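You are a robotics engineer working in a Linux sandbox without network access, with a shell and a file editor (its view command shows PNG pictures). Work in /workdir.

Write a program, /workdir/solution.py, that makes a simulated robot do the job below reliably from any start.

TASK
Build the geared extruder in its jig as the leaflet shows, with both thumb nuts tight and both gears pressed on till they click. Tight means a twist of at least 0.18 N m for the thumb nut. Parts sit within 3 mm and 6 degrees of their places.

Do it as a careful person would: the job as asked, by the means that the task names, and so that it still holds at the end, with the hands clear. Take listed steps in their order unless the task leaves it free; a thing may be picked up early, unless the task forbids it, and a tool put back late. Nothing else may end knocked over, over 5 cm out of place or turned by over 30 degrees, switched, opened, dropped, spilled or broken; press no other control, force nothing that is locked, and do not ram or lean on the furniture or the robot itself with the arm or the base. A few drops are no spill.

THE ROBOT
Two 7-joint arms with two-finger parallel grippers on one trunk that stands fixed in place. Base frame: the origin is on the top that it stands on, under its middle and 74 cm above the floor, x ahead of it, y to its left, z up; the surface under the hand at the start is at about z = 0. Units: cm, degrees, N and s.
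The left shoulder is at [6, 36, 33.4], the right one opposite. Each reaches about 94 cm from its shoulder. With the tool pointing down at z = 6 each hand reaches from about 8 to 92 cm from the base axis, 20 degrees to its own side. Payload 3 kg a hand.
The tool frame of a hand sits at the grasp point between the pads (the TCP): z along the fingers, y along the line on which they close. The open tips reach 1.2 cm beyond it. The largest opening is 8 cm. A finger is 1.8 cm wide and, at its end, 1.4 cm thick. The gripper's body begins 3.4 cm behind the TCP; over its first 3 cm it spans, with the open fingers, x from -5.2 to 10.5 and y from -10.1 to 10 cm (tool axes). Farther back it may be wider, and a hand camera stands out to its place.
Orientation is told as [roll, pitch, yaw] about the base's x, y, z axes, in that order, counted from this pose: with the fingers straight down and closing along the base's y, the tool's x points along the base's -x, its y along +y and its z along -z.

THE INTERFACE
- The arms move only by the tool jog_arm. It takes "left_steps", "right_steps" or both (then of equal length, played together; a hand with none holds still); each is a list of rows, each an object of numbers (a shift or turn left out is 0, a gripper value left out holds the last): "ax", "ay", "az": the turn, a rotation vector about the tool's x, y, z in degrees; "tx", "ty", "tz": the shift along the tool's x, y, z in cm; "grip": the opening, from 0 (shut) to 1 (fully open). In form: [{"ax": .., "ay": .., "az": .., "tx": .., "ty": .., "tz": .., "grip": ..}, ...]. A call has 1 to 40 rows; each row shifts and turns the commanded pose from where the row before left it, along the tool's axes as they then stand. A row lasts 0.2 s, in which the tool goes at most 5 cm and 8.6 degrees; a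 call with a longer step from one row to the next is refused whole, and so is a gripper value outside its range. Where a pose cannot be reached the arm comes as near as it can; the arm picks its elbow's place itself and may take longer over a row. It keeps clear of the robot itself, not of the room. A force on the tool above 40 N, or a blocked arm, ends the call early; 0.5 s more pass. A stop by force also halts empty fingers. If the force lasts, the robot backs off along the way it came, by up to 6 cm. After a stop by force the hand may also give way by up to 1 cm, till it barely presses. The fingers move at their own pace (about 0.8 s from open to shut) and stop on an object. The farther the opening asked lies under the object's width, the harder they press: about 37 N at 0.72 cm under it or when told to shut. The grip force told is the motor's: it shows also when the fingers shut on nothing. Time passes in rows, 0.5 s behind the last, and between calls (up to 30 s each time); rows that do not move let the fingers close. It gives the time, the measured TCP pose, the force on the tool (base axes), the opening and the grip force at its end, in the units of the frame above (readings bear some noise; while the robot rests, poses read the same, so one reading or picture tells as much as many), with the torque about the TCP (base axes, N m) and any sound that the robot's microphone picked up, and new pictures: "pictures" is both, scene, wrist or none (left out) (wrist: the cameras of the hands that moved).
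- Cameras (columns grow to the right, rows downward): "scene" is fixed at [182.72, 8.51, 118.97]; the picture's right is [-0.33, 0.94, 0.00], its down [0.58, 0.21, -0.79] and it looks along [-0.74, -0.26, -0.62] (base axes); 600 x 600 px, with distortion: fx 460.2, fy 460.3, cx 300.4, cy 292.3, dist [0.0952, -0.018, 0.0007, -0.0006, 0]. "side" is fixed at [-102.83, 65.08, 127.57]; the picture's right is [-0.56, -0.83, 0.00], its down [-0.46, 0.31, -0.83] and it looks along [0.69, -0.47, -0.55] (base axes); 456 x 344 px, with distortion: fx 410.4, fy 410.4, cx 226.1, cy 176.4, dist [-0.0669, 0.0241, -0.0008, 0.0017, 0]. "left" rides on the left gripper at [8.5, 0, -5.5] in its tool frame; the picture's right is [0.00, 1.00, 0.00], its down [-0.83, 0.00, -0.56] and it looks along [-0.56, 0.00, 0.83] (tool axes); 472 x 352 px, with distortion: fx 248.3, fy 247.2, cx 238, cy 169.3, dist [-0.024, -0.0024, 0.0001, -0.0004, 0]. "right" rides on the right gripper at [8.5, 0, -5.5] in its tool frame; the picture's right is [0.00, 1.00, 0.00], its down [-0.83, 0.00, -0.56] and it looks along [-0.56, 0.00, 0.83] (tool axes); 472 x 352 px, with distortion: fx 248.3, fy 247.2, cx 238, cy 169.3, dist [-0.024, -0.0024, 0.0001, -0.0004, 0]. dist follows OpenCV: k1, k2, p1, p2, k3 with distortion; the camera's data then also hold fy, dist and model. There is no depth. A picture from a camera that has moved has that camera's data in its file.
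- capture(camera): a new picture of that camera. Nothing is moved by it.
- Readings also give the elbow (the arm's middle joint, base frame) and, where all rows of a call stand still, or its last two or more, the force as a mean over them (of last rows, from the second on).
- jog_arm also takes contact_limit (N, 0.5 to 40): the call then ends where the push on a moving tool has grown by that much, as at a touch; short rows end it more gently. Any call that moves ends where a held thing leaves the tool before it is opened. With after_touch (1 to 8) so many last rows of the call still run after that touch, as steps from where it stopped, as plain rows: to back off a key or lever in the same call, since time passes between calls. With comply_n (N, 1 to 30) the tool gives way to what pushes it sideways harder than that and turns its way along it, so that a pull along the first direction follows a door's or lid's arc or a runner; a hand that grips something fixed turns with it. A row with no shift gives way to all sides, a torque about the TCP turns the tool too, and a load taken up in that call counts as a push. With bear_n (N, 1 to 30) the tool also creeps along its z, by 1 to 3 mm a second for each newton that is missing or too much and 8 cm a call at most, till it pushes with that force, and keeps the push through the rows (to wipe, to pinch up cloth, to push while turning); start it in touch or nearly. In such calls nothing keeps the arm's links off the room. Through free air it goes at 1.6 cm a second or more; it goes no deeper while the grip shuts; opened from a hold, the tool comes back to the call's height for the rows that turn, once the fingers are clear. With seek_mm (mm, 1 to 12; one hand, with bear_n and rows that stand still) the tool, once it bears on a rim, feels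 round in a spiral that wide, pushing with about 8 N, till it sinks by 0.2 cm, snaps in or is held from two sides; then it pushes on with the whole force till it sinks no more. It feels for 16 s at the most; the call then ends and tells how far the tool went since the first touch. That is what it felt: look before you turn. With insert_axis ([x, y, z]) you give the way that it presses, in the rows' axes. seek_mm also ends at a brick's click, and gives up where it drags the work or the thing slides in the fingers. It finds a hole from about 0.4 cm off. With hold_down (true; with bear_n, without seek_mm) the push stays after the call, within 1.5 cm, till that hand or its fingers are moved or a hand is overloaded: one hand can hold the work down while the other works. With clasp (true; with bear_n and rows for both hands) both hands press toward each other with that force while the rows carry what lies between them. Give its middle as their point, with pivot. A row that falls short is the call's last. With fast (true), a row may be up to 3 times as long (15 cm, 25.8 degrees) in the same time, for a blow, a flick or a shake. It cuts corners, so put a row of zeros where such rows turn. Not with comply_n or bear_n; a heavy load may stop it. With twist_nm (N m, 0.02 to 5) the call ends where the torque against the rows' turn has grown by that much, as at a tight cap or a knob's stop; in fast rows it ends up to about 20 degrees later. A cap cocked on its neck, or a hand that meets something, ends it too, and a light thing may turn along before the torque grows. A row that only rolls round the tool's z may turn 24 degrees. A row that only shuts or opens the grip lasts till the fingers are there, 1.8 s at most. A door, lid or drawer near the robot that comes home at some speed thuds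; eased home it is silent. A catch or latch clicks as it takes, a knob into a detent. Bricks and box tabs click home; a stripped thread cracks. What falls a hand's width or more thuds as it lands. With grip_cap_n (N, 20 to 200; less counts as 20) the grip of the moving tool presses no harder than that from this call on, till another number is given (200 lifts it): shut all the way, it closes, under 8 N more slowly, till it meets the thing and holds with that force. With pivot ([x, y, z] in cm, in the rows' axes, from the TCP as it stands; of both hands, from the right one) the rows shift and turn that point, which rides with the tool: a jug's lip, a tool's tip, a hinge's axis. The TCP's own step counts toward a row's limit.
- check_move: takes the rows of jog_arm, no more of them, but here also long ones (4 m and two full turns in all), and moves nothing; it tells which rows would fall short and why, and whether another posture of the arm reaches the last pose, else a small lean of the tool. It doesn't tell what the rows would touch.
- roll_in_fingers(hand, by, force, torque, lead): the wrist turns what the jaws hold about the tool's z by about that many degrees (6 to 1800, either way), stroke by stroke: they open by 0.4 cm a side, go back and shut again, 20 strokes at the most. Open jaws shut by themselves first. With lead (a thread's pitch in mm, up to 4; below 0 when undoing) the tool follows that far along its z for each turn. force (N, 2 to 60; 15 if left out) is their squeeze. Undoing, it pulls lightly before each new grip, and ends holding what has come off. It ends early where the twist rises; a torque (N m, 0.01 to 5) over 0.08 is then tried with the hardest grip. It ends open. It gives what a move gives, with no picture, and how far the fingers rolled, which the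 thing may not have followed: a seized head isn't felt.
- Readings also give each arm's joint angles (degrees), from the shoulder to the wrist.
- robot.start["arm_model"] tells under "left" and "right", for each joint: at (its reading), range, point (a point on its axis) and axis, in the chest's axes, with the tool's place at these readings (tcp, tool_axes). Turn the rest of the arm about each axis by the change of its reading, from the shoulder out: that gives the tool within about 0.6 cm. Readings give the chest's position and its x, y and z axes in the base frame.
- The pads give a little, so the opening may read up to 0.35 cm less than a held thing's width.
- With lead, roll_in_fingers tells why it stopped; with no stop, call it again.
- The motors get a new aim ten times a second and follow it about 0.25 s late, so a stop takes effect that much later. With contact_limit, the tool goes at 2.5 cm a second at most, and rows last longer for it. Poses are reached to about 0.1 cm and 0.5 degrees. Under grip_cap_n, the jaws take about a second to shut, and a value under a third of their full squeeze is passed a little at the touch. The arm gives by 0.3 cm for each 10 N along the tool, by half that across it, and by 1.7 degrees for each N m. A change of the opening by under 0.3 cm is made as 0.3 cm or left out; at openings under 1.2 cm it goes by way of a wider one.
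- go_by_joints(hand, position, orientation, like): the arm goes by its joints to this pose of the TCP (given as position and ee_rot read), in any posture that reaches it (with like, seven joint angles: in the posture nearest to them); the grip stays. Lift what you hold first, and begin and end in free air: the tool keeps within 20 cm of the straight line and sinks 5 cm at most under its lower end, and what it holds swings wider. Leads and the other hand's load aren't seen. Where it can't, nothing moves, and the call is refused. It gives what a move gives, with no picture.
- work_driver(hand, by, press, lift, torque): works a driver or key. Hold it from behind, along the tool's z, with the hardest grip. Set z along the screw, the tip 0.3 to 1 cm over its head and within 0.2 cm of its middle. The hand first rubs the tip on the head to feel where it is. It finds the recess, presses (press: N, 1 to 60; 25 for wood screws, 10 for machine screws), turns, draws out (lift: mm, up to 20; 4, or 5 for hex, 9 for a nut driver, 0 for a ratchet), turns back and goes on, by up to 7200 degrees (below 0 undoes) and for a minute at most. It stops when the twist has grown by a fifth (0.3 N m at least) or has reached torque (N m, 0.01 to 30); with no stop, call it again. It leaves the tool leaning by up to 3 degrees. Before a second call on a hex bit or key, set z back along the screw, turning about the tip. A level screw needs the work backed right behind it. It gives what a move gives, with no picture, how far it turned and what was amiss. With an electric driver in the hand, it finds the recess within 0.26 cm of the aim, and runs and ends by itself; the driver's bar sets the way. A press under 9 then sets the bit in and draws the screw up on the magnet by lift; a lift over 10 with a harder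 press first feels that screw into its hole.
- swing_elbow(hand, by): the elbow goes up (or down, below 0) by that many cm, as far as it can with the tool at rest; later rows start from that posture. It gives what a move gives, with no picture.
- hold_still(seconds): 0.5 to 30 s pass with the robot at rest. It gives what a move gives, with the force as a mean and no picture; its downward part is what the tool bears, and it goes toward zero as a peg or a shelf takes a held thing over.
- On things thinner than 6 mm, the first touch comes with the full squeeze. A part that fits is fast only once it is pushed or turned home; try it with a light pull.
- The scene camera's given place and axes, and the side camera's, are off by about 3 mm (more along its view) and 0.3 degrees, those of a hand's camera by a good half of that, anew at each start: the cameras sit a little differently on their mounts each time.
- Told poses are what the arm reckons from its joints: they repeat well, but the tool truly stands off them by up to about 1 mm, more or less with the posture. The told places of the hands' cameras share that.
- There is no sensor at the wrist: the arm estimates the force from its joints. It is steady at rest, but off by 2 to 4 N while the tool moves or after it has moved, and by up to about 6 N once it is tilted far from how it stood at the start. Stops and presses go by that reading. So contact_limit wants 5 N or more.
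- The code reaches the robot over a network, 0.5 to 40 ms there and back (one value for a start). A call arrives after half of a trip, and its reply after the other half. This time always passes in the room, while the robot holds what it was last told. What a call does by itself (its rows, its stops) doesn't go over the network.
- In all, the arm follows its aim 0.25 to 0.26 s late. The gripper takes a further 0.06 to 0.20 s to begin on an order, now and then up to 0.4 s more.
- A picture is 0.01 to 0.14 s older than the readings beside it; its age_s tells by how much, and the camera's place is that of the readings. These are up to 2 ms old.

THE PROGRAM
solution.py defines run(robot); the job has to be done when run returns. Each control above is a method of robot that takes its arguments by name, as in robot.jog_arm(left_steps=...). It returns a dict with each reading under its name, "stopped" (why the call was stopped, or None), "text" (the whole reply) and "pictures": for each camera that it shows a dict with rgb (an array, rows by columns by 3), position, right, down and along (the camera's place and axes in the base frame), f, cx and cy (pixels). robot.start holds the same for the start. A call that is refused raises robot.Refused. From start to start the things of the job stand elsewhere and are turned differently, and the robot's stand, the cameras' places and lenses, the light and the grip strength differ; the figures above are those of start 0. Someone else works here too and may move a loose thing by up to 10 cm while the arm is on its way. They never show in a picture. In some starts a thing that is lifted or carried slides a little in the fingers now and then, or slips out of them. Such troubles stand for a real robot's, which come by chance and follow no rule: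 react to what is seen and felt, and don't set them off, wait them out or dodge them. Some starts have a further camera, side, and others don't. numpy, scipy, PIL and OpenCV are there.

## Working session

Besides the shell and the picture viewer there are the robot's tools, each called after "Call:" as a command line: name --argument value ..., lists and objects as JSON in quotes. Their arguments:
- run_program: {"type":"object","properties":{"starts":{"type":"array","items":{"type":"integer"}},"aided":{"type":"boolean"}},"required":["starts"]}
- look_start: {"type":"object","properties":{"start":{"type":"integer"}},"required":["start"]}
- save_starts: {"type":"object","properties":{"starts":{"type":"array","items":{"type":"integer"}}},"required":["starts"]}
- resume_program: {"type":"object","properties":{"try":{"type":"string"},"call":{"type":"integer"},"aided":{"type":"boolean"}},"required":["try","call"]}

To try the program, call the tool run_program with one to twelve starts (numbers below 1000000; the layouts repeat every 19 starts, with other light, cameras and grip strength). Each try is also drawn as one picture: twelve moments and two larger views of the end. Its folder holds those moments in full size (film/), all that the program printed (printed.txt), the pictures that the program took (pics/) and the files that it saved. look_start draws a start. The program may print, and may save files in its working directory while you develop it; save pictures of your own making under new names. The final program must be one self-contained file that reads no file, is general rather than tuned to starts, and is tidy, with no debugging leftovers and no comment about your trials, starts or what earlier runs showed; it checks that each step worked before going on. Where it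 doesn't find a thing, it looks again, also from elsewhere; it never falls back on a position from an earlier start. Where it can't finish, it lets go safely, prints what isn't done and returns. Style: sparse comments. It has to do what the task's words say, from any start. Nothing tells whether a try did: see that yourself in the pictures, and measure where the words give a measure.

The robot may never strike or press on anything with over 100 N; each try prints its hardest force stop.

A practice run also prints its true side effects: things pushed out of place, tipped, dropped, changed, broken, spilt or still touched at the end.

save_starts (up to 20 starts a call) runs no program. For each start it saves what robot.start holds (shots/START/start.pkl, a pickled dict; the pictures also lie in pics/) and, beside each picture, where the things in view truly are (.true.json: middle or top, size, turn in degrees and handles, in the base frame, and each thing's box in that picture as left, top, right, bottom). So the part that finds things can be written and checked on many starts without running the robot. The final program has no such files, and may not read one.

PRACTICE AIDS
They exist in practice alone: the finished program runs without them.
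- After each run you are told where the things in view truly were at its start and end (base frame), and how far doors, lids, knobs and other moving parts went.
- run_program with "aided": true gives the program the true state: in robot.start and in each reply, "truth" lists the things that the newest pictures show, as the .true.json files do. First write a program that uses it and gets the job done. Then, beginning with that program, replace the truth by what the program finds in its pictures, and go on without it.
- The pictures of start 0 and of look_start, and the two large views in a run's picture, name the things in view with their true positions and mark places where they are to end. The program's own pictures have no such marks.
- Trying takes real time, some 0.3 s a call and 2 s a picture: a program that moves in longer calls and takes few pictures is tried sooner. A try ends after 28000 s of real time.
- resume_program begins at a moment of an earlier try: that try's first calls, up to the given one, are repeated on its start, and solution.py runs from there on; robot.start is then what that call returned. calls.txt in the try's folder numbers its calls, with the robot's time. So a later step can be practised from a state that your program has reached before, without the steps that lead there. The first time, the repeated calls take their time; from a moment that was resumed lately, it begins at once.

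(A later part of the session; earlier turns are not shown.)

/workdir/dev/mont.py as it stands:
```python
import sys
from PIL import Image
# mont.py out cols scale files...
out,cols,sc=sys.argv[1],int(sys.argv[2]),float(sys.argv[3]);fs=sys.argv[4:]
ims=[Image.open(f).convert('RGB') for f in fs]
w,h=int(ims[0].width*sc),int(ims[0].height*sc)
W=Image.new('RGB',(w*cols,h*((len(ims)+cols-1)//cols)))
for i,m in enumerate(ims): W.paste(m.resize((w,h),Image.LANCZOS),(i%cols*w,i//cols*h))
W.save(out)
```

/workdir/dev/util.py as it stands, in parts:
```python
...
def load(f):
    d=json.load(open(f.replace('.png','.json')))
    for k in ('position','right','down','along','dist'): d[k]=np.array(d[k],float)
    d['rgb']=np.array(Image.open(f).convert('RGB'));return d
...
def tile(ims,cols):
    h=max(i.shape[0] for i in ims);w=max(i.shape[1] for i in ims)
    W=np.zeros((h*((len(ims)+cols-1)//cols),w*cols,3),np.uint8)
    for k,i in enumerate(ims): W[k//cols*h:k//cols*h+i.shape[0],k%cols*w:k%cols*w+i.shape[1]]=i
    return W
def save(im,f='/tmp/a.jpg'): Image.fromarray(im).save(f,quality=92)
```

View /tmp/a.jpg

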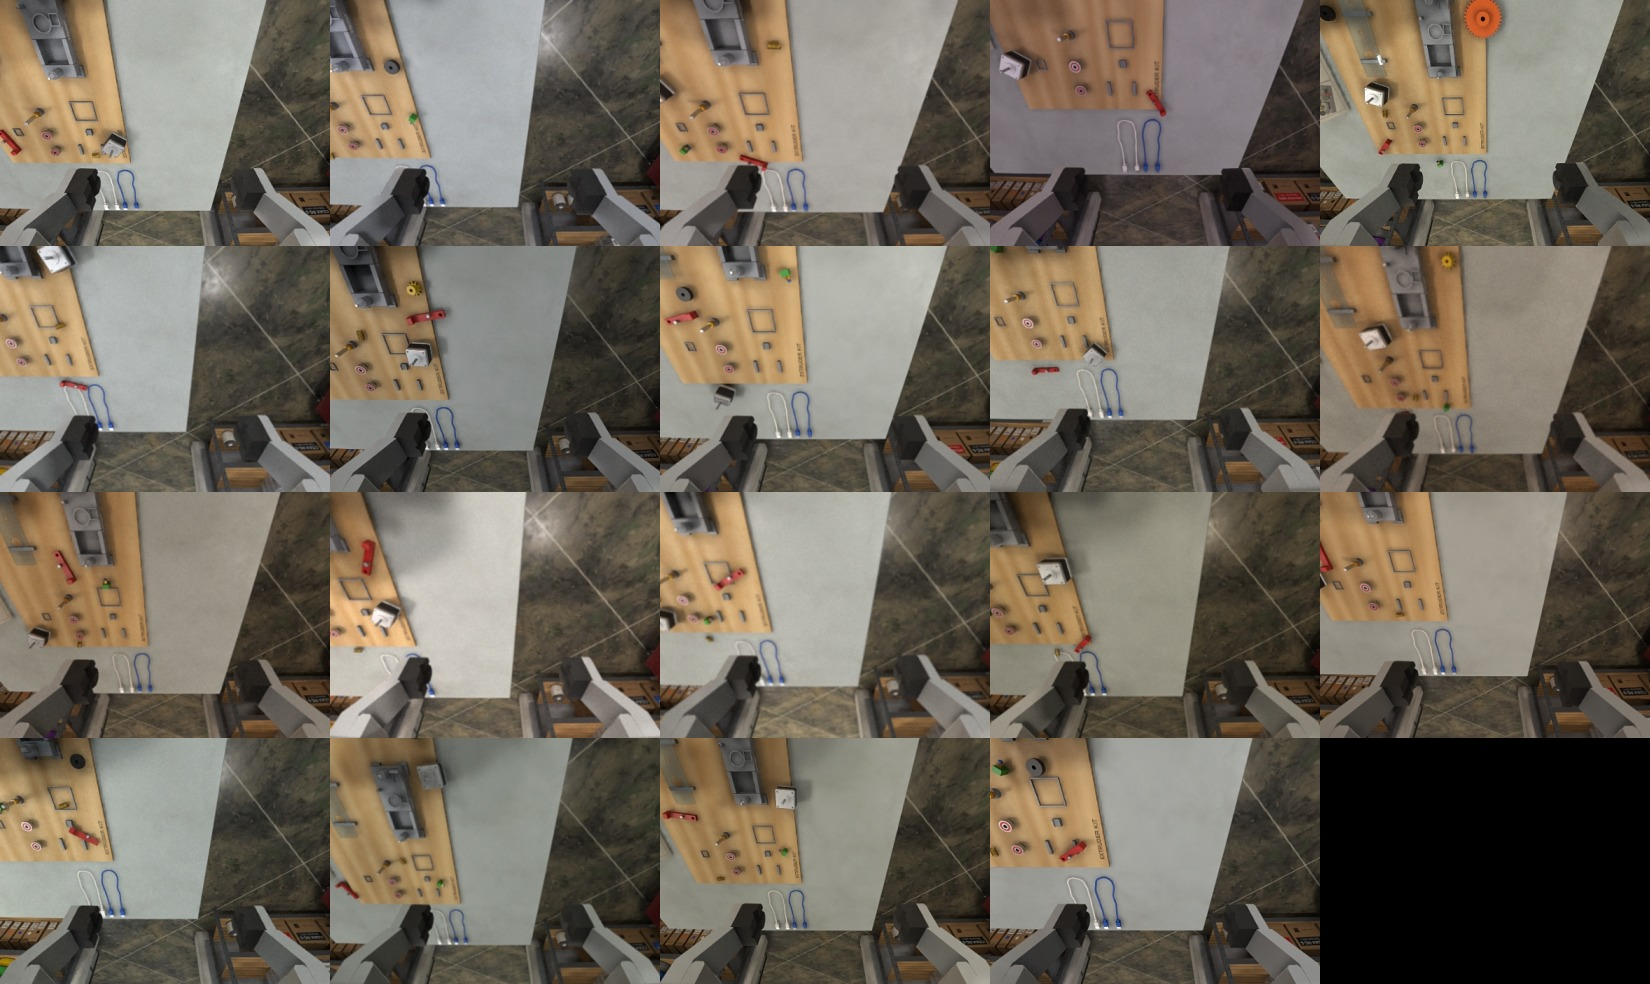

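```bash
cd /workdir
cat > dev/p1_geom.py <<'E'
"""Builds the geared extruder in its jig, guided by the two wrist cameras. Units: cm, degrees, N."""
import cv2
import numpy as np
from scipy.spatial.transform import Rotation

EX, EY, EZ = np.eye(3)
DOWN = np.diag([-1.0, 1.0, -1.0])


# ---------------------------------------------------------------- poses

def rot(vector):
    return Rotation.from_rotvec(np.asarray(vector, float), degrees=True).as_matrix()


def rotvec(R):
    return Rotation.from_matrix(R[:3, :3]).as_rotvec(degrees=True)


def pose(p=(0, 0, 0), R=None, yaw=0.0):
    T = np.eye(4)
    T[:3, :3] = rot(EZ * yaw) if R is None else R
    T[:3, 3] = p
    return T


def inv(T):
    return pose(-T[:3, :3].T @ T[:3, 3], T[:3, :3].T)


def apply(T, points):
    return np.asarray(points, float) @ T[:3, :3].T + T[:3, 3]


def shifted(T, shift):
    return pose(T[:3, 3] + shift, T[:3, :3])


def norm(v):
    return np.linalg.norm(v, axis=-1)


def unit(v):
    return v / np.maximum(norm(v)[..., None], 1e-9)


def wrap(angle, period=360.0):
    return (angle + period / 2) % period - period / 2


def yaw_of(T):
    return np.degrees(np.arctan2(T[1, 0] - T[0, 1], T[0, 0] + T[1, 1]))


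def angle_between(a, b):
    return np.degrees(np.arctan2(norm(np.cross(a, b)), np.dot(a, b)))


def swing(a, b):
    """The shortest rotation that takes direction a to direction b."""
    return rot(unit(np.cross(a, b) + 1e-8 * EX) * angle_between(a, b))


def blend(A, B, s):
    return pose(A[:3, 3] + s * (B[:3, 3] - A[:3, 3]), A[:3, :3] @ rot(s * rotvec(inv(A) @ B)))


# ---------------------------------------------------------------- shapes

def circle(radius, n, x=0.0, y=0.0, phase=0.0):
    a = np.radians(phase) + np.arange(n) * 2 * np.pi / n
    return np.c_[x + radius * np.cos(a), y + radius * np.sin(a)]


def rectangle(x0, x1, y0, y1):
    return np.array([[x0, y0], [x1, y0], [x1, y1], [x0, y1]], float)


def level(outline, z):
    return np.c_[outline, np.full(len(outline), z)]


class Shape:
    """A union of convex solids, with the edges by which a camera sees it."""

    def __init__(self, spacing=0.15):
        self.spacing = spacing
        self.solids, self.barrels = [], []
        self.points, self.tangents = np.zeros((0, 3)), np.zeros((0, 3))

    def _edge(self, points, tangents):
        self.points = np.r_[self.points, points]
        self.tangents = np.r_[self.tangents, np.broadcast_to(unit(tangents), points.shape)]

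    def _run(self, a, b):
        n = max(1, int(norm(b - a) / self.spacing + 0.37))
        return a + (b - a) * ((np.arange(n) + 0.8) / (n + 0.6))[:, None]

    def line(self, a, b):
        a, b = np.asarray(a, float), np.asarray(b, float)
        self._edge(self._run(a, b), b - a)

    def loop(self, corners):
        for a, b in zip(corners, np.roll(corners, -1, 0)):
            self.line(a, b)

    def ring(self, radius, z, x=0.0, y=0.0, at=np.eye(4)):
        n = max(8, int(2 * np.pi * radius / self.spacing + 0.37))
        points = apply(at, level(circle(radius, n, x, y), z))
        self._edge(points, np.roll(points, -1, 0) - np.roll(points, 1, 0))

    def prism(self, outline, z0, z1, at=np.eye(4), edges="tbs", tint=False):
        """Edges: t(op), b(ottom), s(ides). A tinted solid has the colour that marks the part."""
        low, high = apply(at, level(outline, z0)), apply(at, level(outline, z1))
        up = at[:3, 2]
        normals = np.r_[unit(np.cross(np.roll(low, -1, 0) - low, up)), [up, -up]]
        offsets = np.sum(normals * np.r_[low, high[:1], low[:1]], 1)
        self.solids.append((normals, offsets, np.r_[low, high], tint))
        if "t" in edges:
            self.loop(high)
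        if "b" in edges:
            self.loop(low)
        if "s" in edges:
            for a, b in zip(low, high):
                self.line(a, b)

    def box(self, x0, x1, y0, y1, z0, z1, **options):
        self.prism(rectangle(x0, x1, y0, y1), z0, z1, **options)

    def cylinder(self, radius, z0, z1, x=0.0, y=0.0, at=np.eye(4), edges="tbs", tint=False):
        self.prism(circle(radius, 12 if radius < 0.7 else 24, x, y), z0, z1, at, "", tint)
        if "t" in edges:
            self.ring(radius, z1, x, y, at)
        if "b" in edges:
            self.ring(radius, z0, x, y, at)
        if "s" in edges:
            self.barrels.append((self._run(*apply(at, [[x, y, z0], [x, y, z1]])), at[:3, 2], radius))

    def edges_from(self, eye):
        points, tangents = [self.points], [self.tangents]
        for core, axis, radius in self.barrels:
            out = eye - core[0]
            out = out - axis * (out @ axis)
            c = min(radius / max(norm(out), 1e-6), 1.0)
            for side in (1, -1):
                points.append(core + radius * (c * unit(out) + side * np.sqrt(1 - c * c) * np.cross(axis, unit(out))))
                tangents.append(np.broadcast_to(axis, core.shape))
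        return np.concatenate(points), np.concatenate(tangents)

    def hides(self, points, eye, grow=-0.015):
        hidden = np.zeros(len(points), bool)
        for normals, offsets, _, _ in self.solids:
            room = offsets + grow - points @ normals.T
            rate = (eye - points) @ normals.T
            t = room / np.where(np.abs(rate) < 1e-9, 1e-9, rate)
            hidden |= np.where(rate < 0, t, 0).max(1).clip(0) < np.where(rate >= 0, t, 1).min(1)
        return hidden

    def distance(self, points):
        """About how far each point is outside the shape; below zero inside it."""
        return np.min([(points @ normals.T - offsets).max(1) for normals, offsets, _, _ in self.solids], 0)

    def corners(self):
        return np.concatenate([solid[2] for solid in self.solids])

E
cat > dev/fitshape.py <<'E'
import sys;sys.path.insert(0,'/workdir/dev')
from util import load,tile,save
from p1_geom import *
class V:
    def __init__(s,f):
        d=load(f);s.d=d
        M=np.array([d['right'],d['down'],d['along']]).T;u,_,vt=np.linalg.svd(M)
        s.T0=pose(d['position'],u@vt);s.T=s.T0
        s.im=cv2.GaussianBlur(d['rgb'].astype(np.float32),(0,0),.6)
        s.mask=np.zeros((352,472),np.uint8)
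        cv2.fillPoly(s.mask,[np.array([[100,234],[150,234],[150,310],[90,352],[0,352],[0,305]]),np.array([[372,234],[324,234],[324,310],[380,352],[472,352],[472,305]])],1)
    def proj(s,P,T=None):
        c=apply(inv(s.T if T is None else T),P);d=s.d
        x=c[:,0]/c[:,2];y=c[:,1]/c[:,2];r=x*x+y*y
        k1,k2,p1,p2,k3=d['dist'];g=1+k1*r+k2*r*r
        return np.stack([d['f']*(x*g+2*p1*x*y+p2*(r+2*x*x))+d['cx'],d['fy']*(y*g+p1*(r+2*y*y)+2*p2*x*y)+d['cy']],-1)
    def search(s,uv,n,rad):
        st=np.arange(-rad-1,rad+1.01,.5);t=n[:,::-1]*[1,-1]
        pr=0
        for k in (-1,0,1):
            m=(uv[:,None]+k*t[:,None]+st[None,:,None]*n[:,None]).astype(np.float32)
            pr=pr+cv2.remap(s.im,m[...,0],m[...,1],cv2.INTER_CUBIC)/3
        g=norm(pr[:,2:]-pr[:,:-2]);st=st[2:-2]
        pk=(g[:,1:-1]>=g[:,2:])&(g[:,1:-1]>g[:,:-2])
        sc=pk*np.minimum(g[:,1:-1],25)*np.exp(-.5*(st/(rad*.6))**2)
        i=sc.argmax(1);a=np.arange(len(i));l,c,r=g[a,i],g[a,i+1],g[a,i+2]
        off=st[i]+.25*(l-r)/np.minimum(l-2*c+r,-1e-6)
        return off,np.clip((c-3)/8,0,1)*pk[a,i]
def fit(build,par,free,views,cal,fitcal=False,rads=(5,4,3,2,2,1.5,1.5,1.5),jit=0.03):
    par=dict(par);cal=np.array(cal,float);J3=np.zeros((len(views),3))
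    def camT(v,cal,j): return shifted(v.T0@pose(cal[:3],rot(cal[3:])),j)
    def body(p): return pose([p['X'],p['Y'],p['Z']],rot([p.get('RX',0),p.get('RY',0),0])@rot([0,0,p['YAW']]))
    for rad in rads:
        sh=build(par);T=body(par);alts=[]
        for k in free:
            q=dict(par);q[k]+=1e-5;alts.append((build(q),body(q)))
        N=len(free)+6+3*len(views);H=np.zeros((N,N));b=np.zeros(N);rs=[]
        for vi,v in enumerate(views):
            v.T=camT(v,cal,J3[vi]);eye=apply(inv(T),v.T[:3,3])
            P,Tn=sh.edges_from(eye);W=apply(T,P);uv=v.proj(W)
            ok=~sh.hides(P,eye)&(uv>5).all(1)&(uv<[467,347]).all(1)
            ok[ok]=v.mask[uv[ok,1].astype(int),uv[ok,0].astype(int)]==0
            v.uv=uv[ok]
            if ok.sum()<3: v.w=np.zeros(ok.sum());continue
            uv=uv[ok];t=unit(v.proj(apply(T,P[ok]+.01*Tn[ok]))-uv);n=t[:,::-1]*[1,-1]
            off,w=v.search(uv,n,rad);w=w/(1+(off/(rad*.35))**2)**2;v.w=w
            J=np.zeros((len(uv),N))
            for i,(s2,T2) in enumerate(alts):
                P2=s2.edges_from(eye)[0]
                if len(P2)==len(P): J[:,i]=((v.proj(apply(T2,P2[ok]))-uv)*n).sum(1)/1e-5
            for i in range(6):
                if fitcal: J[:,len(free)+i]=((v.proj(W[ok],camT(v,cal+np.eye(6)[i]*1e-4,J3[vi]))-uv)*n).sum(1)/1e-4
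            for i in range(3): J[:,len(free)+6+3*vi+i]=((v.proj(W[ok]-np.eye(3)[i]*1e-4)-uv)*n).sum(1)/1e-4
            H+=J.T@(J*w[:,None]);b+=J.T@(w*off);rs.append(off[w>.2])
        pr=np.r_[np.ones(len(free))*1.,np.ones(6)*1.,np.ones(3*len(views))*3/jit**2]
        b[len(free)+6:]-=pr[len(free)+6:]*J3.ravel()
        d=np.linalg.solve(H+np.diag(pr),b)
        for i,k in enumerate(free): par[k]+=d[i]
        cal+=d[len(free):len(free)+6];J3+=d[len(free)+6:].reshape(-1,3)
    print({k:round(float(v),3) for k,v in par.items()});print('cal',cal.round(3).tolist(),'rms',np.concatenate(rs).std().round(3))
    return par,cal,J3
def show(views,size=480,cols=4,f='/tmp/a.jpg',ret=False):
    ims=[]
    for v in views:
        if len(v.uv)==0: continue
        c=(v.uv.max(0)+v.uv.min(0))/2;s=size/((v.uv.max(0)-v.uv.min(0)).max()+14)
        M=np.array([[s,0,size/2-s*c[0]],[0,s,size/2-s*c[1]]])
        im=np.clip(cv2.warpAffine(v.d['rgb'],M,(size,size),flags=cv2.INTER_CUBIC)*1.3,0,255).astype(np.uint8)
        for p,w in zip(v.uv*s+M[:,2],v.w): cv2.circle(im,tuple(np.round(p).astype(int).tolist()),1,(0,255,255) if w>.3 else (255,0,255),-1)
        ims.append(im)
    if ret: return ims
    save(tile(ims,cols),f)
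E
cat > /tmp/f.py <<'E'
import sys;sys.path.insert(0,'dev')
from fitshape import *
P='runs/003_start0/pics/%03d_left.png'
def build(p):
    s=Shape(.2);h=p['h']
    s.box(-p['L'],p['L'],-p['W'],p['W'],0,h,edges='t')
    s.loop(level(rectangle(p['mx']-p['mw'],p['mx']+p['mw'],-p['mv'],p['mv']),h))
    s.cylinder(p['ro'],h,p['rh'],p['rx'],0,edges='t');s.ring(p['ri'],p['rh'],p['rx'])
    s.box(p['gx']-p['gw'],p['gx']+p['gw'],p['gy']-p['gv'],p['gy']+p['gv'],h,p['gh'],edges='t')
    s.loop(level(rectangle(p['gx']-p['gw2'],p['gx']+p['gw2'],p['gy']-p['gv2'],p['gy']+p['gv2']),p['gh']))
    for x in (p['p0'],p['p1']):
        s.cylinder(p['pr'],h,p['ph'],x,0);s.cylinder(p['sr'],p['ph'],p['sh'],x,0,edges='s');s.ring(p['sr2'],p['sh'],x)
    s.cylinder(p['ar'],h,p['ah'],p['ax'],p['ay'],edges='ts')
    s.box(p['w0'],p['w1'],p['wy0'],p['wy1'],h,p['wh'],edges='ts')
    for y in (p['r0'],p['r1']): s.box(p['w1'],p['re'],y-p['rw'],y+p['rw'],h,p['rz'],edges='t')
    return s
par=dict(X=47.7,Y=6,Z=.8,YAW=0,h=2.1,L=7.8,W=3,mx=3.2,mw=2.2,mv=2.2,ro=1.5,ri=1.25,rh=2.45,rx=-1.3,gx=-1.75,gw=.95,gy=2.2,gv=.8,gh=2.5,gw2=.78,gv2=.62,p0=-6.6,p1=6.6,pr=.85,ph=4.3,sr=.3,sr2=.25,sh=5.65,ar=.27,ah=3.3,ax=-3.6,ay=-2.1,w0=-7.35,w1=-7.0,wy0=1.15,wy1=2.8,wh=3.2,r0=1.25,r1=2.7,rw=.1,re=-5.1,rz=2.45)
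views=[V(P%i) for i in (11,13,15,17,19,22,24,26,29,31,33)]
par,cal,J=fit(build,par,['X','Y','YAW','Z'],views,np.zeros(6),True,rads=(8,6,5,4,3))
par,cal,J=fit(build,par,[k for k in par if k not in('Z',)],views,cal,True,rads=(3,3,2.5,2,2,2,1.5,1.5,1.5,1.5))
print(J.round(3).tolist())
show([views[i] for i in (1,4,5,6,8,9)],620,3)
E
python3 /tmp/f.py
```

```text
{'X': 47.713, 'Y': 5.917, 'Z': 0.785, 'YAW': -0.184, 'h': 2.1, 'L': 7.8, 'W': 3.0, 'mx': 3.2, 'mw': 2.2, 'mv': 2.2, 'ro': 1.5, 'ri': 1.25, 'rh': 2.45, 'rx': -1.3, 'gx': -1.75, 'gw': 0.95, 'gy': 2.2, 'gv': 0.8, 'gh': 2.5, 'gw2': 0.78, 'gv2': 0.62, 'p0': -6.6, 'p1': 6.6, 'pr': 0.85, 'ph': 4.3, 'sr': 0.3, 'sr2': 0.25, 'sh': 5.65, 'ar': 0.27, 'ah': 3.3, 'ax': -3.6, 'ay': -2.1, 'w0': -7.35, 'w1': -7.0, 'wy0': 1.15, 'wy1': 2.8, 'wh': 3.2, 'r0': 1.25, 'r1': 2.7, 'rw': 0.1, 're': -5.1, 'rz': 2.45}
cal [-0.018, -0.075, -0.066, 0.032, 0.331, 0.117] rms 0.572
{'X': 47.728, 'Y': 5.89, 'Z': 0.785, 'YAW': 0.186, 'h': 2.076, 'L': 7.765, 'W': 2.956, 'mx': 3.192, 'mw': 2.23, 'mv': 2.211, 'ro': 1.494, 'ri': 1.234, 'rh': 2.479, 'rx': -1.311, 'gx': -1.812, 'gw': 0.93, 'gy': 2.246, 'gv': 0.728, 'gh': 2.601, 'gw2': 0.769, 'gv2': 0.572, 'p0': -6.526, 'p1': 6.615, 'pr': 0.794, 'ph': 4.284, 'sr': 0.297, 'sr2': 0.19, 'sh': 5.598, 'ar': 0.301, 'ah': 3.273, 'ax': -3.716, 'ay': -2.103, 'w0': -7.262, 'w1': -6.885, 'wy0': 1.198, 'wy1': 2.824, 'wh': 3.142, 'r0': 1.238, 'r1': 2.775, 'rw': 0.082, 're': -5.06, 'rz': 2.496}
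cal [0.097, -0.138, -0.039, -0.075, 0.003, -0.013] rms 0.242
[[0.01, 0.004, 0.003], [-0.027, 0.014, 0.006], [0.02, -0.007, 0.007], [0.006, 0.016, 0.004], [-0.01, 0.033, -0.012], [0.007, -0.026, 0.002], [-0.055, 0.0, -0.009], [0.04, 0.001, 0.017], [-0.027, -0.018, -0.035], [-0.001, -0.021, 0.004], [0.037, 0.004, 0.011]]
```

View /tmp/a.jpg

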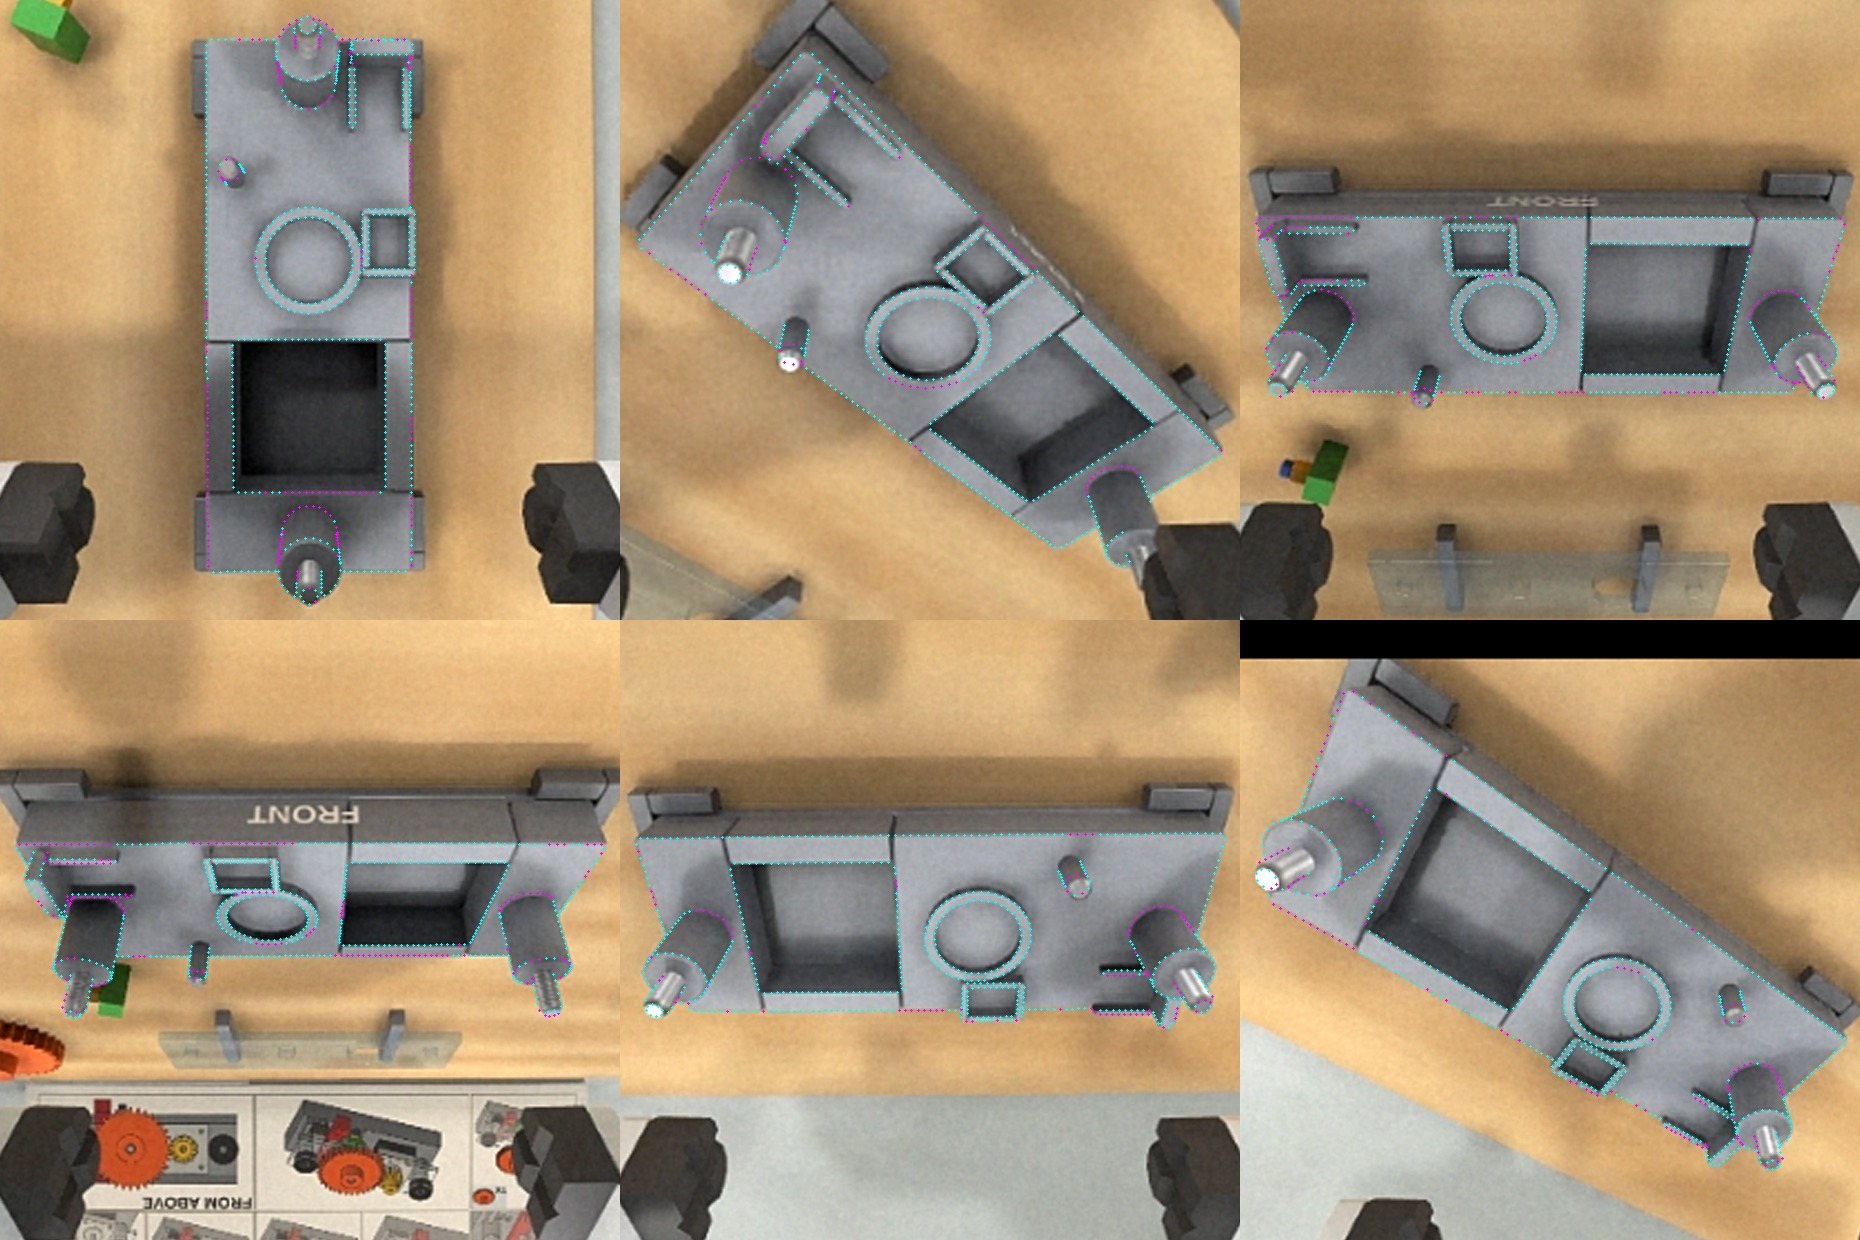

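```bash
cd /workdir; cat > /tmp/o.py <<'E'
import sys;sys.path.insert(0,'dev')
from util import *
P='runs/003_start0/pics/%03d_left.png'
def crop(i,c,w,size=380):
    d=load(P%i);u=proj(d,c);dist=(np.array(c)-d['position'])@d['along'];s=size/(w*248/dist)
    M=np.array([[-s,0,size/2+s*u[0]],[0,-s,size/2+s*u[1]]])
    return np.clip(cv2.warpAffine(d['rgb'],M,(size,size),flags=cv2.INTER_CUBIC)*1.3,0,255).astype(np.uint8)
def c2(i,u,w,size=380):
    d=load('runs/002_start0/pics/%03d_left.png'%i);s=size/w
    M=np.array([[-s,0,size/2+s*u[0]],[0,-s,size/2+s*u[1]]])
    return np.clip(cv2.warpAffine(d['rgb'],M,(size,size),flags=cv2.INTER_CUBIC)*1.3,0,255).astype(np.uint8)
ims=[crop(47,[73,-14.5,1.8],8.5),crop(45,[64.2,-3,3.4],6),crop(24,[64.2,-3,3.4],6),crop(24,[70.2,-3,1.8],4),crop(58,[38.6,-1.7,1.8],4),crop(60,[38.6,-1.7,1.8],4),crop(17,[38.6,-1.7,1.8],4),crop(56,[72.5,13,4],8),crop(56,[77.8,6.7,1.4],4),crop(72,[15.5,-12.4,1.9],4),crop(70,[22.8,-.8,1.6],4),
c2(16,[420,170],110),c2(14,[320,160],140),c2(23,[320,172],220),c2(25,[260,168],180)]
save(tile(ims,5))
E
python3 /tmp/o.py
```

```text
(no output)
```

View /tmp/a.jpg

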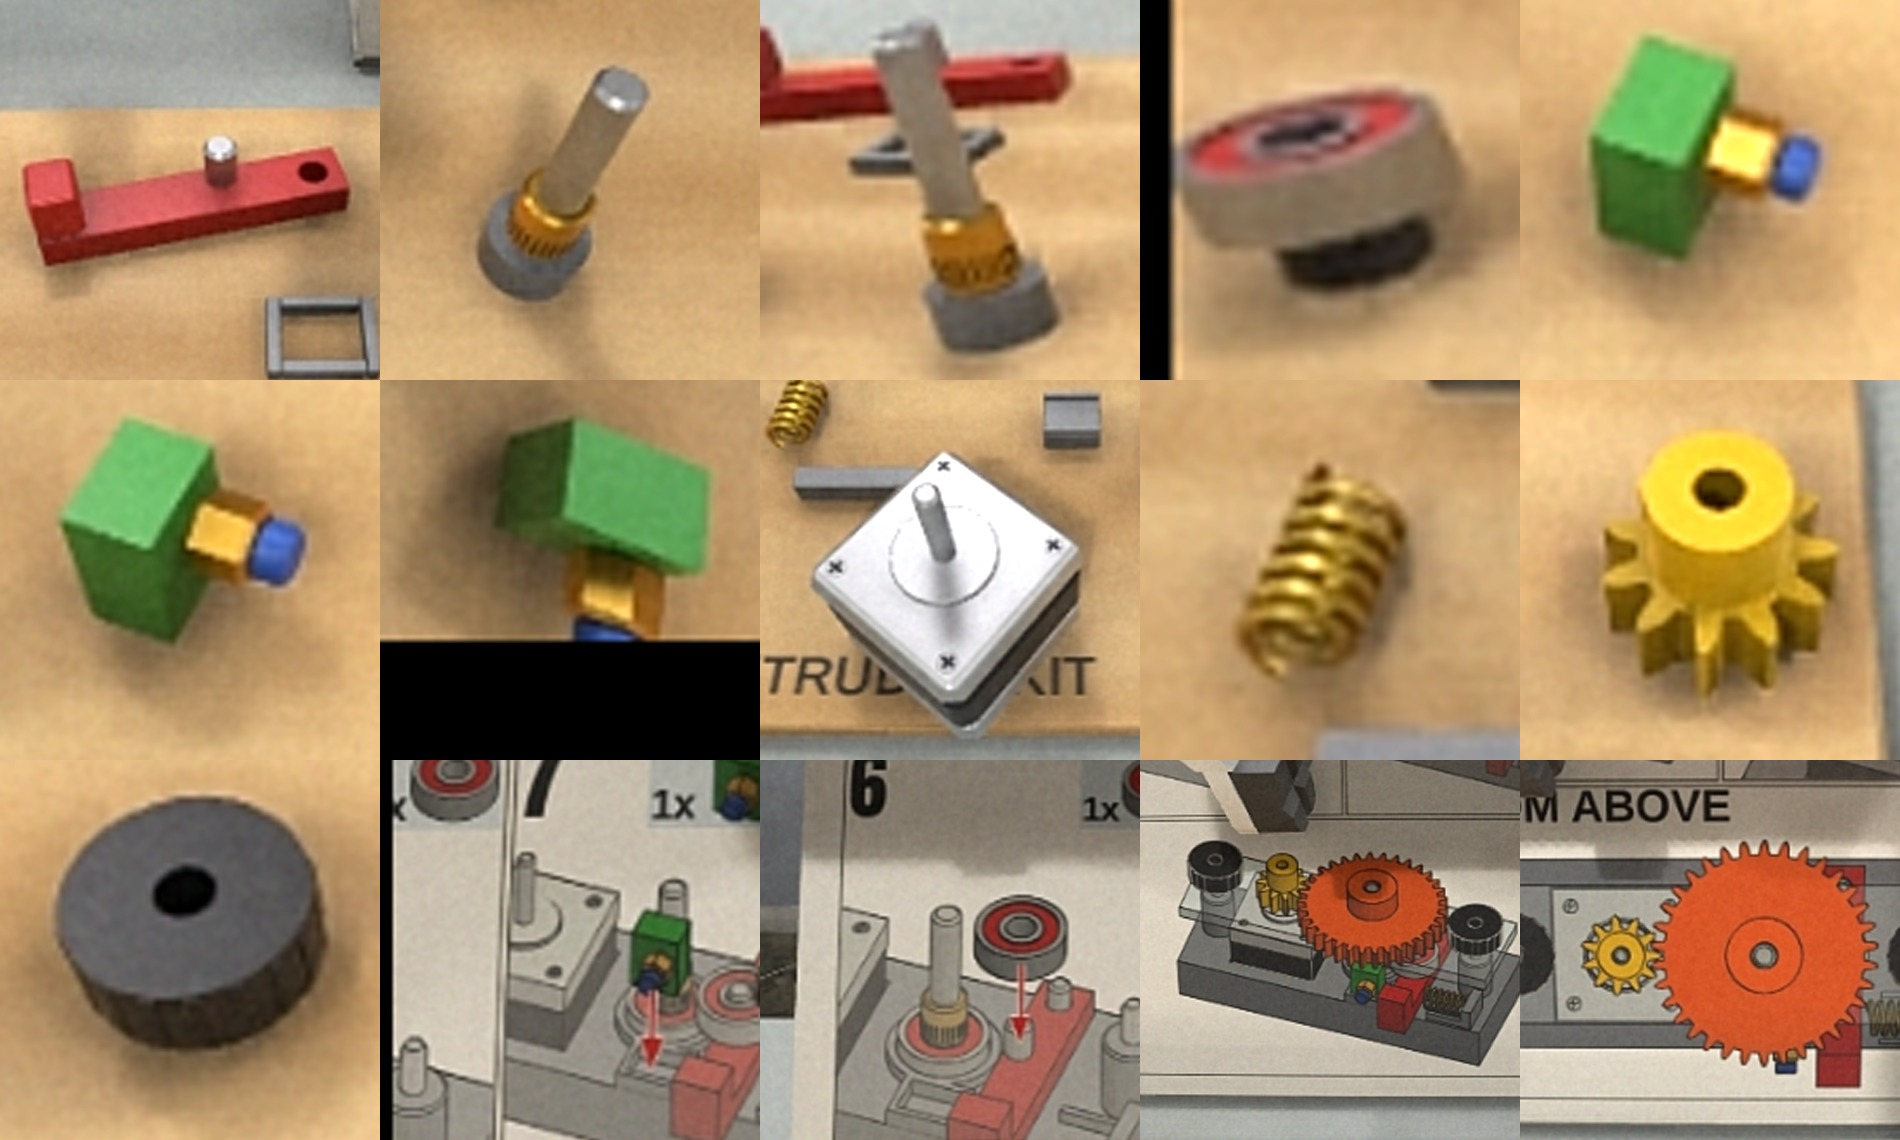

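```bash
cd /workdir; cat > /tmp/f2.py <<'E'
import sys;sys.path.insert(0,'dev')
from fitshape import *
P='runs/003_start0/pics/%03d_left.png'
cal=[0.097, -0.138, -0.039, -0.075, 0.003, -0.013]
ims=[]
def do(name,build,par,ids,fixed=('Z',),n=2):
    print(name);views=[V(P%i) for i in ids]
    par,_,_=fit(build,par,['X','Y','YAW'],views,cal,rads=(4,3,3,2))
    par,_,_=fit(build,par,[k for k in par if k not in fixed],views,cal,rads=(4,3,3,2.5,2,2,2,1.5,1.5,1.5,1.5))
    ims.extend(show(views[:n],320,ret=True))
def arm(p):
    s=Shape(.1);s.box(-p['w'],p['w'],p['y0'],p['y1'],0,p['h']);s.ring(p['hr'],p['h'],p['hx'],0)
    s.box(p['a0'],p['a1'],p['b0'],p['b1'],p['h'],p['H'],edges='ts');s.cylinder(p['pr'],p['h'],p['ph'],p['px'],p['py'])
    return s
do('arm',arm,dict(X=70.2,Y=-15.2,Z=.785,YAW=-77,w=.6,y0=-.6,y1=6.5,h=.8,hr=.33,hx=0,a0=-.7,a1=.6,b0=5.4,b1=6.5,H=2,pr=.35,ph=1.7,px=.2,py=2.1),(47,45,49,51,56,43,6),('Z','hx'))
def guide(p):
    s=Shape(.08);s.box(-p['a'],p['a'],-p['b'],p['b'],0,p['h']);at=pose([0,0,p['z']],rot([-90,0,0]))
    s.cylinder(p['r1'],p['b'],p['y1'],at=at,edges='ts');s.cylinder(p['r2'],p['y1'],p['y2'],at=at,edges='ts');return s
do('guide',guide,dict(X=39.1,Y=-2.0,Z=.785,YAW=68,a=.7,b=.5,h=2,z=1.2,r1=.45,y1=1.15,r2=.33,y2=1.6),(60,13,58,15,19,31,29))
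def motor(p):
    s=Shape(.15);a=p['a'];c=a-p['c']
    s.prism(np.array([[a,-c],[a,c],[c,a],[-c,a],[-a,c],[-a,-c],[-c,-a],[c,-a]]),0,p['h'],edges='tb');s.cylinder(p['br'],p['h'],p['bh'],edges='t');s.cylinder(p['sr'],p['bh'],p['sh']);return s
do('motor',motor,dict(X=72.5,Y=12.9,Z=.785,YAW=51,a=2.1,c=.2,h=3.8,br=1.1,bh=4.0,sr=.25,sh=6.4),(56,54,17))
def shaft(p):
    s=Shape(.1);s.cylinder(p['cr'],0,p['ch']);s.cylinder(p['hr'],p['h0'],p['h1']);s.cylinder(p['r'],p['h1'],p['H']);return s
do('shaft',shaft,dict(X=64.2,Y=-3.1,Z=.785,YAW=0,cr=.85,ch=.9,hr=.6,h0=1.0,h1=2.0,r=.4,H=5.1),(45,24,43,22,47,56,19))
def bearing(p):
    s=Shape(.1);s.cylinder(p['r'],p['z0'],p['z1']);s.cylinder(p['pr'],0,p['z0'],edges='bs')
    for k in ('r1','r2','r3'): s.ring(p[k],p['z1'])
    return s
do('bearing',bearing,dict(X=70.2,Y=-3.1,Z=.785,YAW=0,r=1.2,z0=.8,z1=1.6,r1=1.,r2=.62,r3=.42,pr=.7),(47,24,45,43,56,54))
def nut(p):
    s=Shape(.1);s.cylinder(p['r'],0,p['h']);s.ring(p['b'],p['h']);return s
do('nut',nut,dict(X=22.8,Y=-.9,Z=.785,YAW=0,r=1.3,h=1.5,b=.33),(70,68,4),n=1)
def gear(n):
    def f(p):
        s=Shape(.1);pts=[]
        for i in range(n):
            R=rot([0,0,360*i/n])[:2,:2]
            pts+=[R@q for q in ([p['r0'],-p['w0']],[p['r1'],-p['w1']],[p['r1'],p['w1']],[p['r0'],p['w0']])]
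        s.loop(level(np.array(pts),p['h']));s.cylinder(p['r0']-.05,0,p['h'],edges='');s.cylinder(p['hr'],p['h'],p['H']);s.ring(p['b'],p['H']);return s
    return f
for n in (36,38,40):
    v=V(P%65);a=np.arange(720)*np.pi/360;uv=v.proj(np.c_[29.5+3.42*np.cos(a),-10.8+3.42*np.sin(a),1.7+0*a]).astype(np.float32)
    pr=cv2.remap(v.im,uv[None,:,0],uv[None,:,1],1)[0,:,1];c=(pr*np.exp(1j*n*a)).mean();print(n,abs(c),np.degrees(np.angle(-c))/n)
do('large',gear(38),dict(X=29.5,Y=-10.8,Z=.785,YAW=-111,r0=3.2,r1=3.6,w0=.17,w1=.06,h=.9,hr=1.2,H=2.1,b=.42),(63,65,60,4))
do('small',gear(12),dict(X=15.5,Y=-12.5,Z=.785,YAW=83,r0=.88,r1=1.26,w0=.15,w1=.05,h=.9,hr=.75,H=2.1,b=.27),(72,74,70,63,65))
save(tile(ims,5))
E
python3 /tmp/f2.py | grep -v '^cal' | awk 'NR==1||1' | python3 -c "
import sys
L=sys.stdin.read().split('\n')
for i,l in enumerate(L):
    if l.startswith('{') and L[i+1].startswith('{'): continue
    print(l.replace(chr(39),''))"
```

```text
arm
{X: 70.283, Y: -15.275, Z: 0.785, YAW: -76.454, w: 0.697, y0: -0.684, y1: 6.4, h: 0.753, hr: 0.325, hx: 0.0, a0: -0.7, a1: 0.572, b0: 5.304, b1: 6.365, H: 1.942, pr: 0.372, ph: 1.665, px: 0.36, py: 2.093}
guide
{X: 39.147, Y: -2.057, Z: 0.785, YAW: 68.623, a: 0.703, b: 0.502, h: 1.941, z: 1.248, r1: 0.347, y1: 1.12, r2: 0.227, y2: 1.613}
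motor
{X: 72.554, Y: 12.963, Z: 0.785, YAW: 51.72, a: 2.082, c: 0.265, h: 3.72, br: 1.105, bh: 3.811, sr: 0.243, sh: 6.309}
shaft
{X: 64.296, Y: -3.057, Z: 0.785, YAW: -0.0, cr: 0.89, ch: 0.886, hr: 0.599, h0: 1.059, h1: 2.061, r: 0.383, H: 4.941}
bearing
{X: 70.262, Y: -3.015, Z: 0.785, YAW: 0.0, r: 1.187, z0: 0.795, z1: 1.633, r1: 0.981, r2: 0.598, r3: 0.381, pr: 0.591}
nut
{X: 22.829, Y: -0.957, Z: 0.785, YAW: -0.0, r: 1.301, h: 1.423, b: 0.317}
36 2.1974038438091865 -0.5046061933401051
38 0.97385279800989 -4.434248835085731
40 1.0017315098717838 1.9788015727244144
large
{X: 29.53, Y: -10.862, Z: 0.785, YAW: -111.076, r0: 3.161, r1: 3.544, w0: 0.193, w1: 0.081, h: 0.944, hr: 1.195, H: 2.06, b: 0.395}
small
{X: 15.519, Y: -12.607, Z: 0.785, YAW: 82.619, r0: 0.875, r1: 1.261, w0: 0.119, w1: 0.064, h: 0.931, hr: 0.747, H: 2.041, b: 0.26}
```

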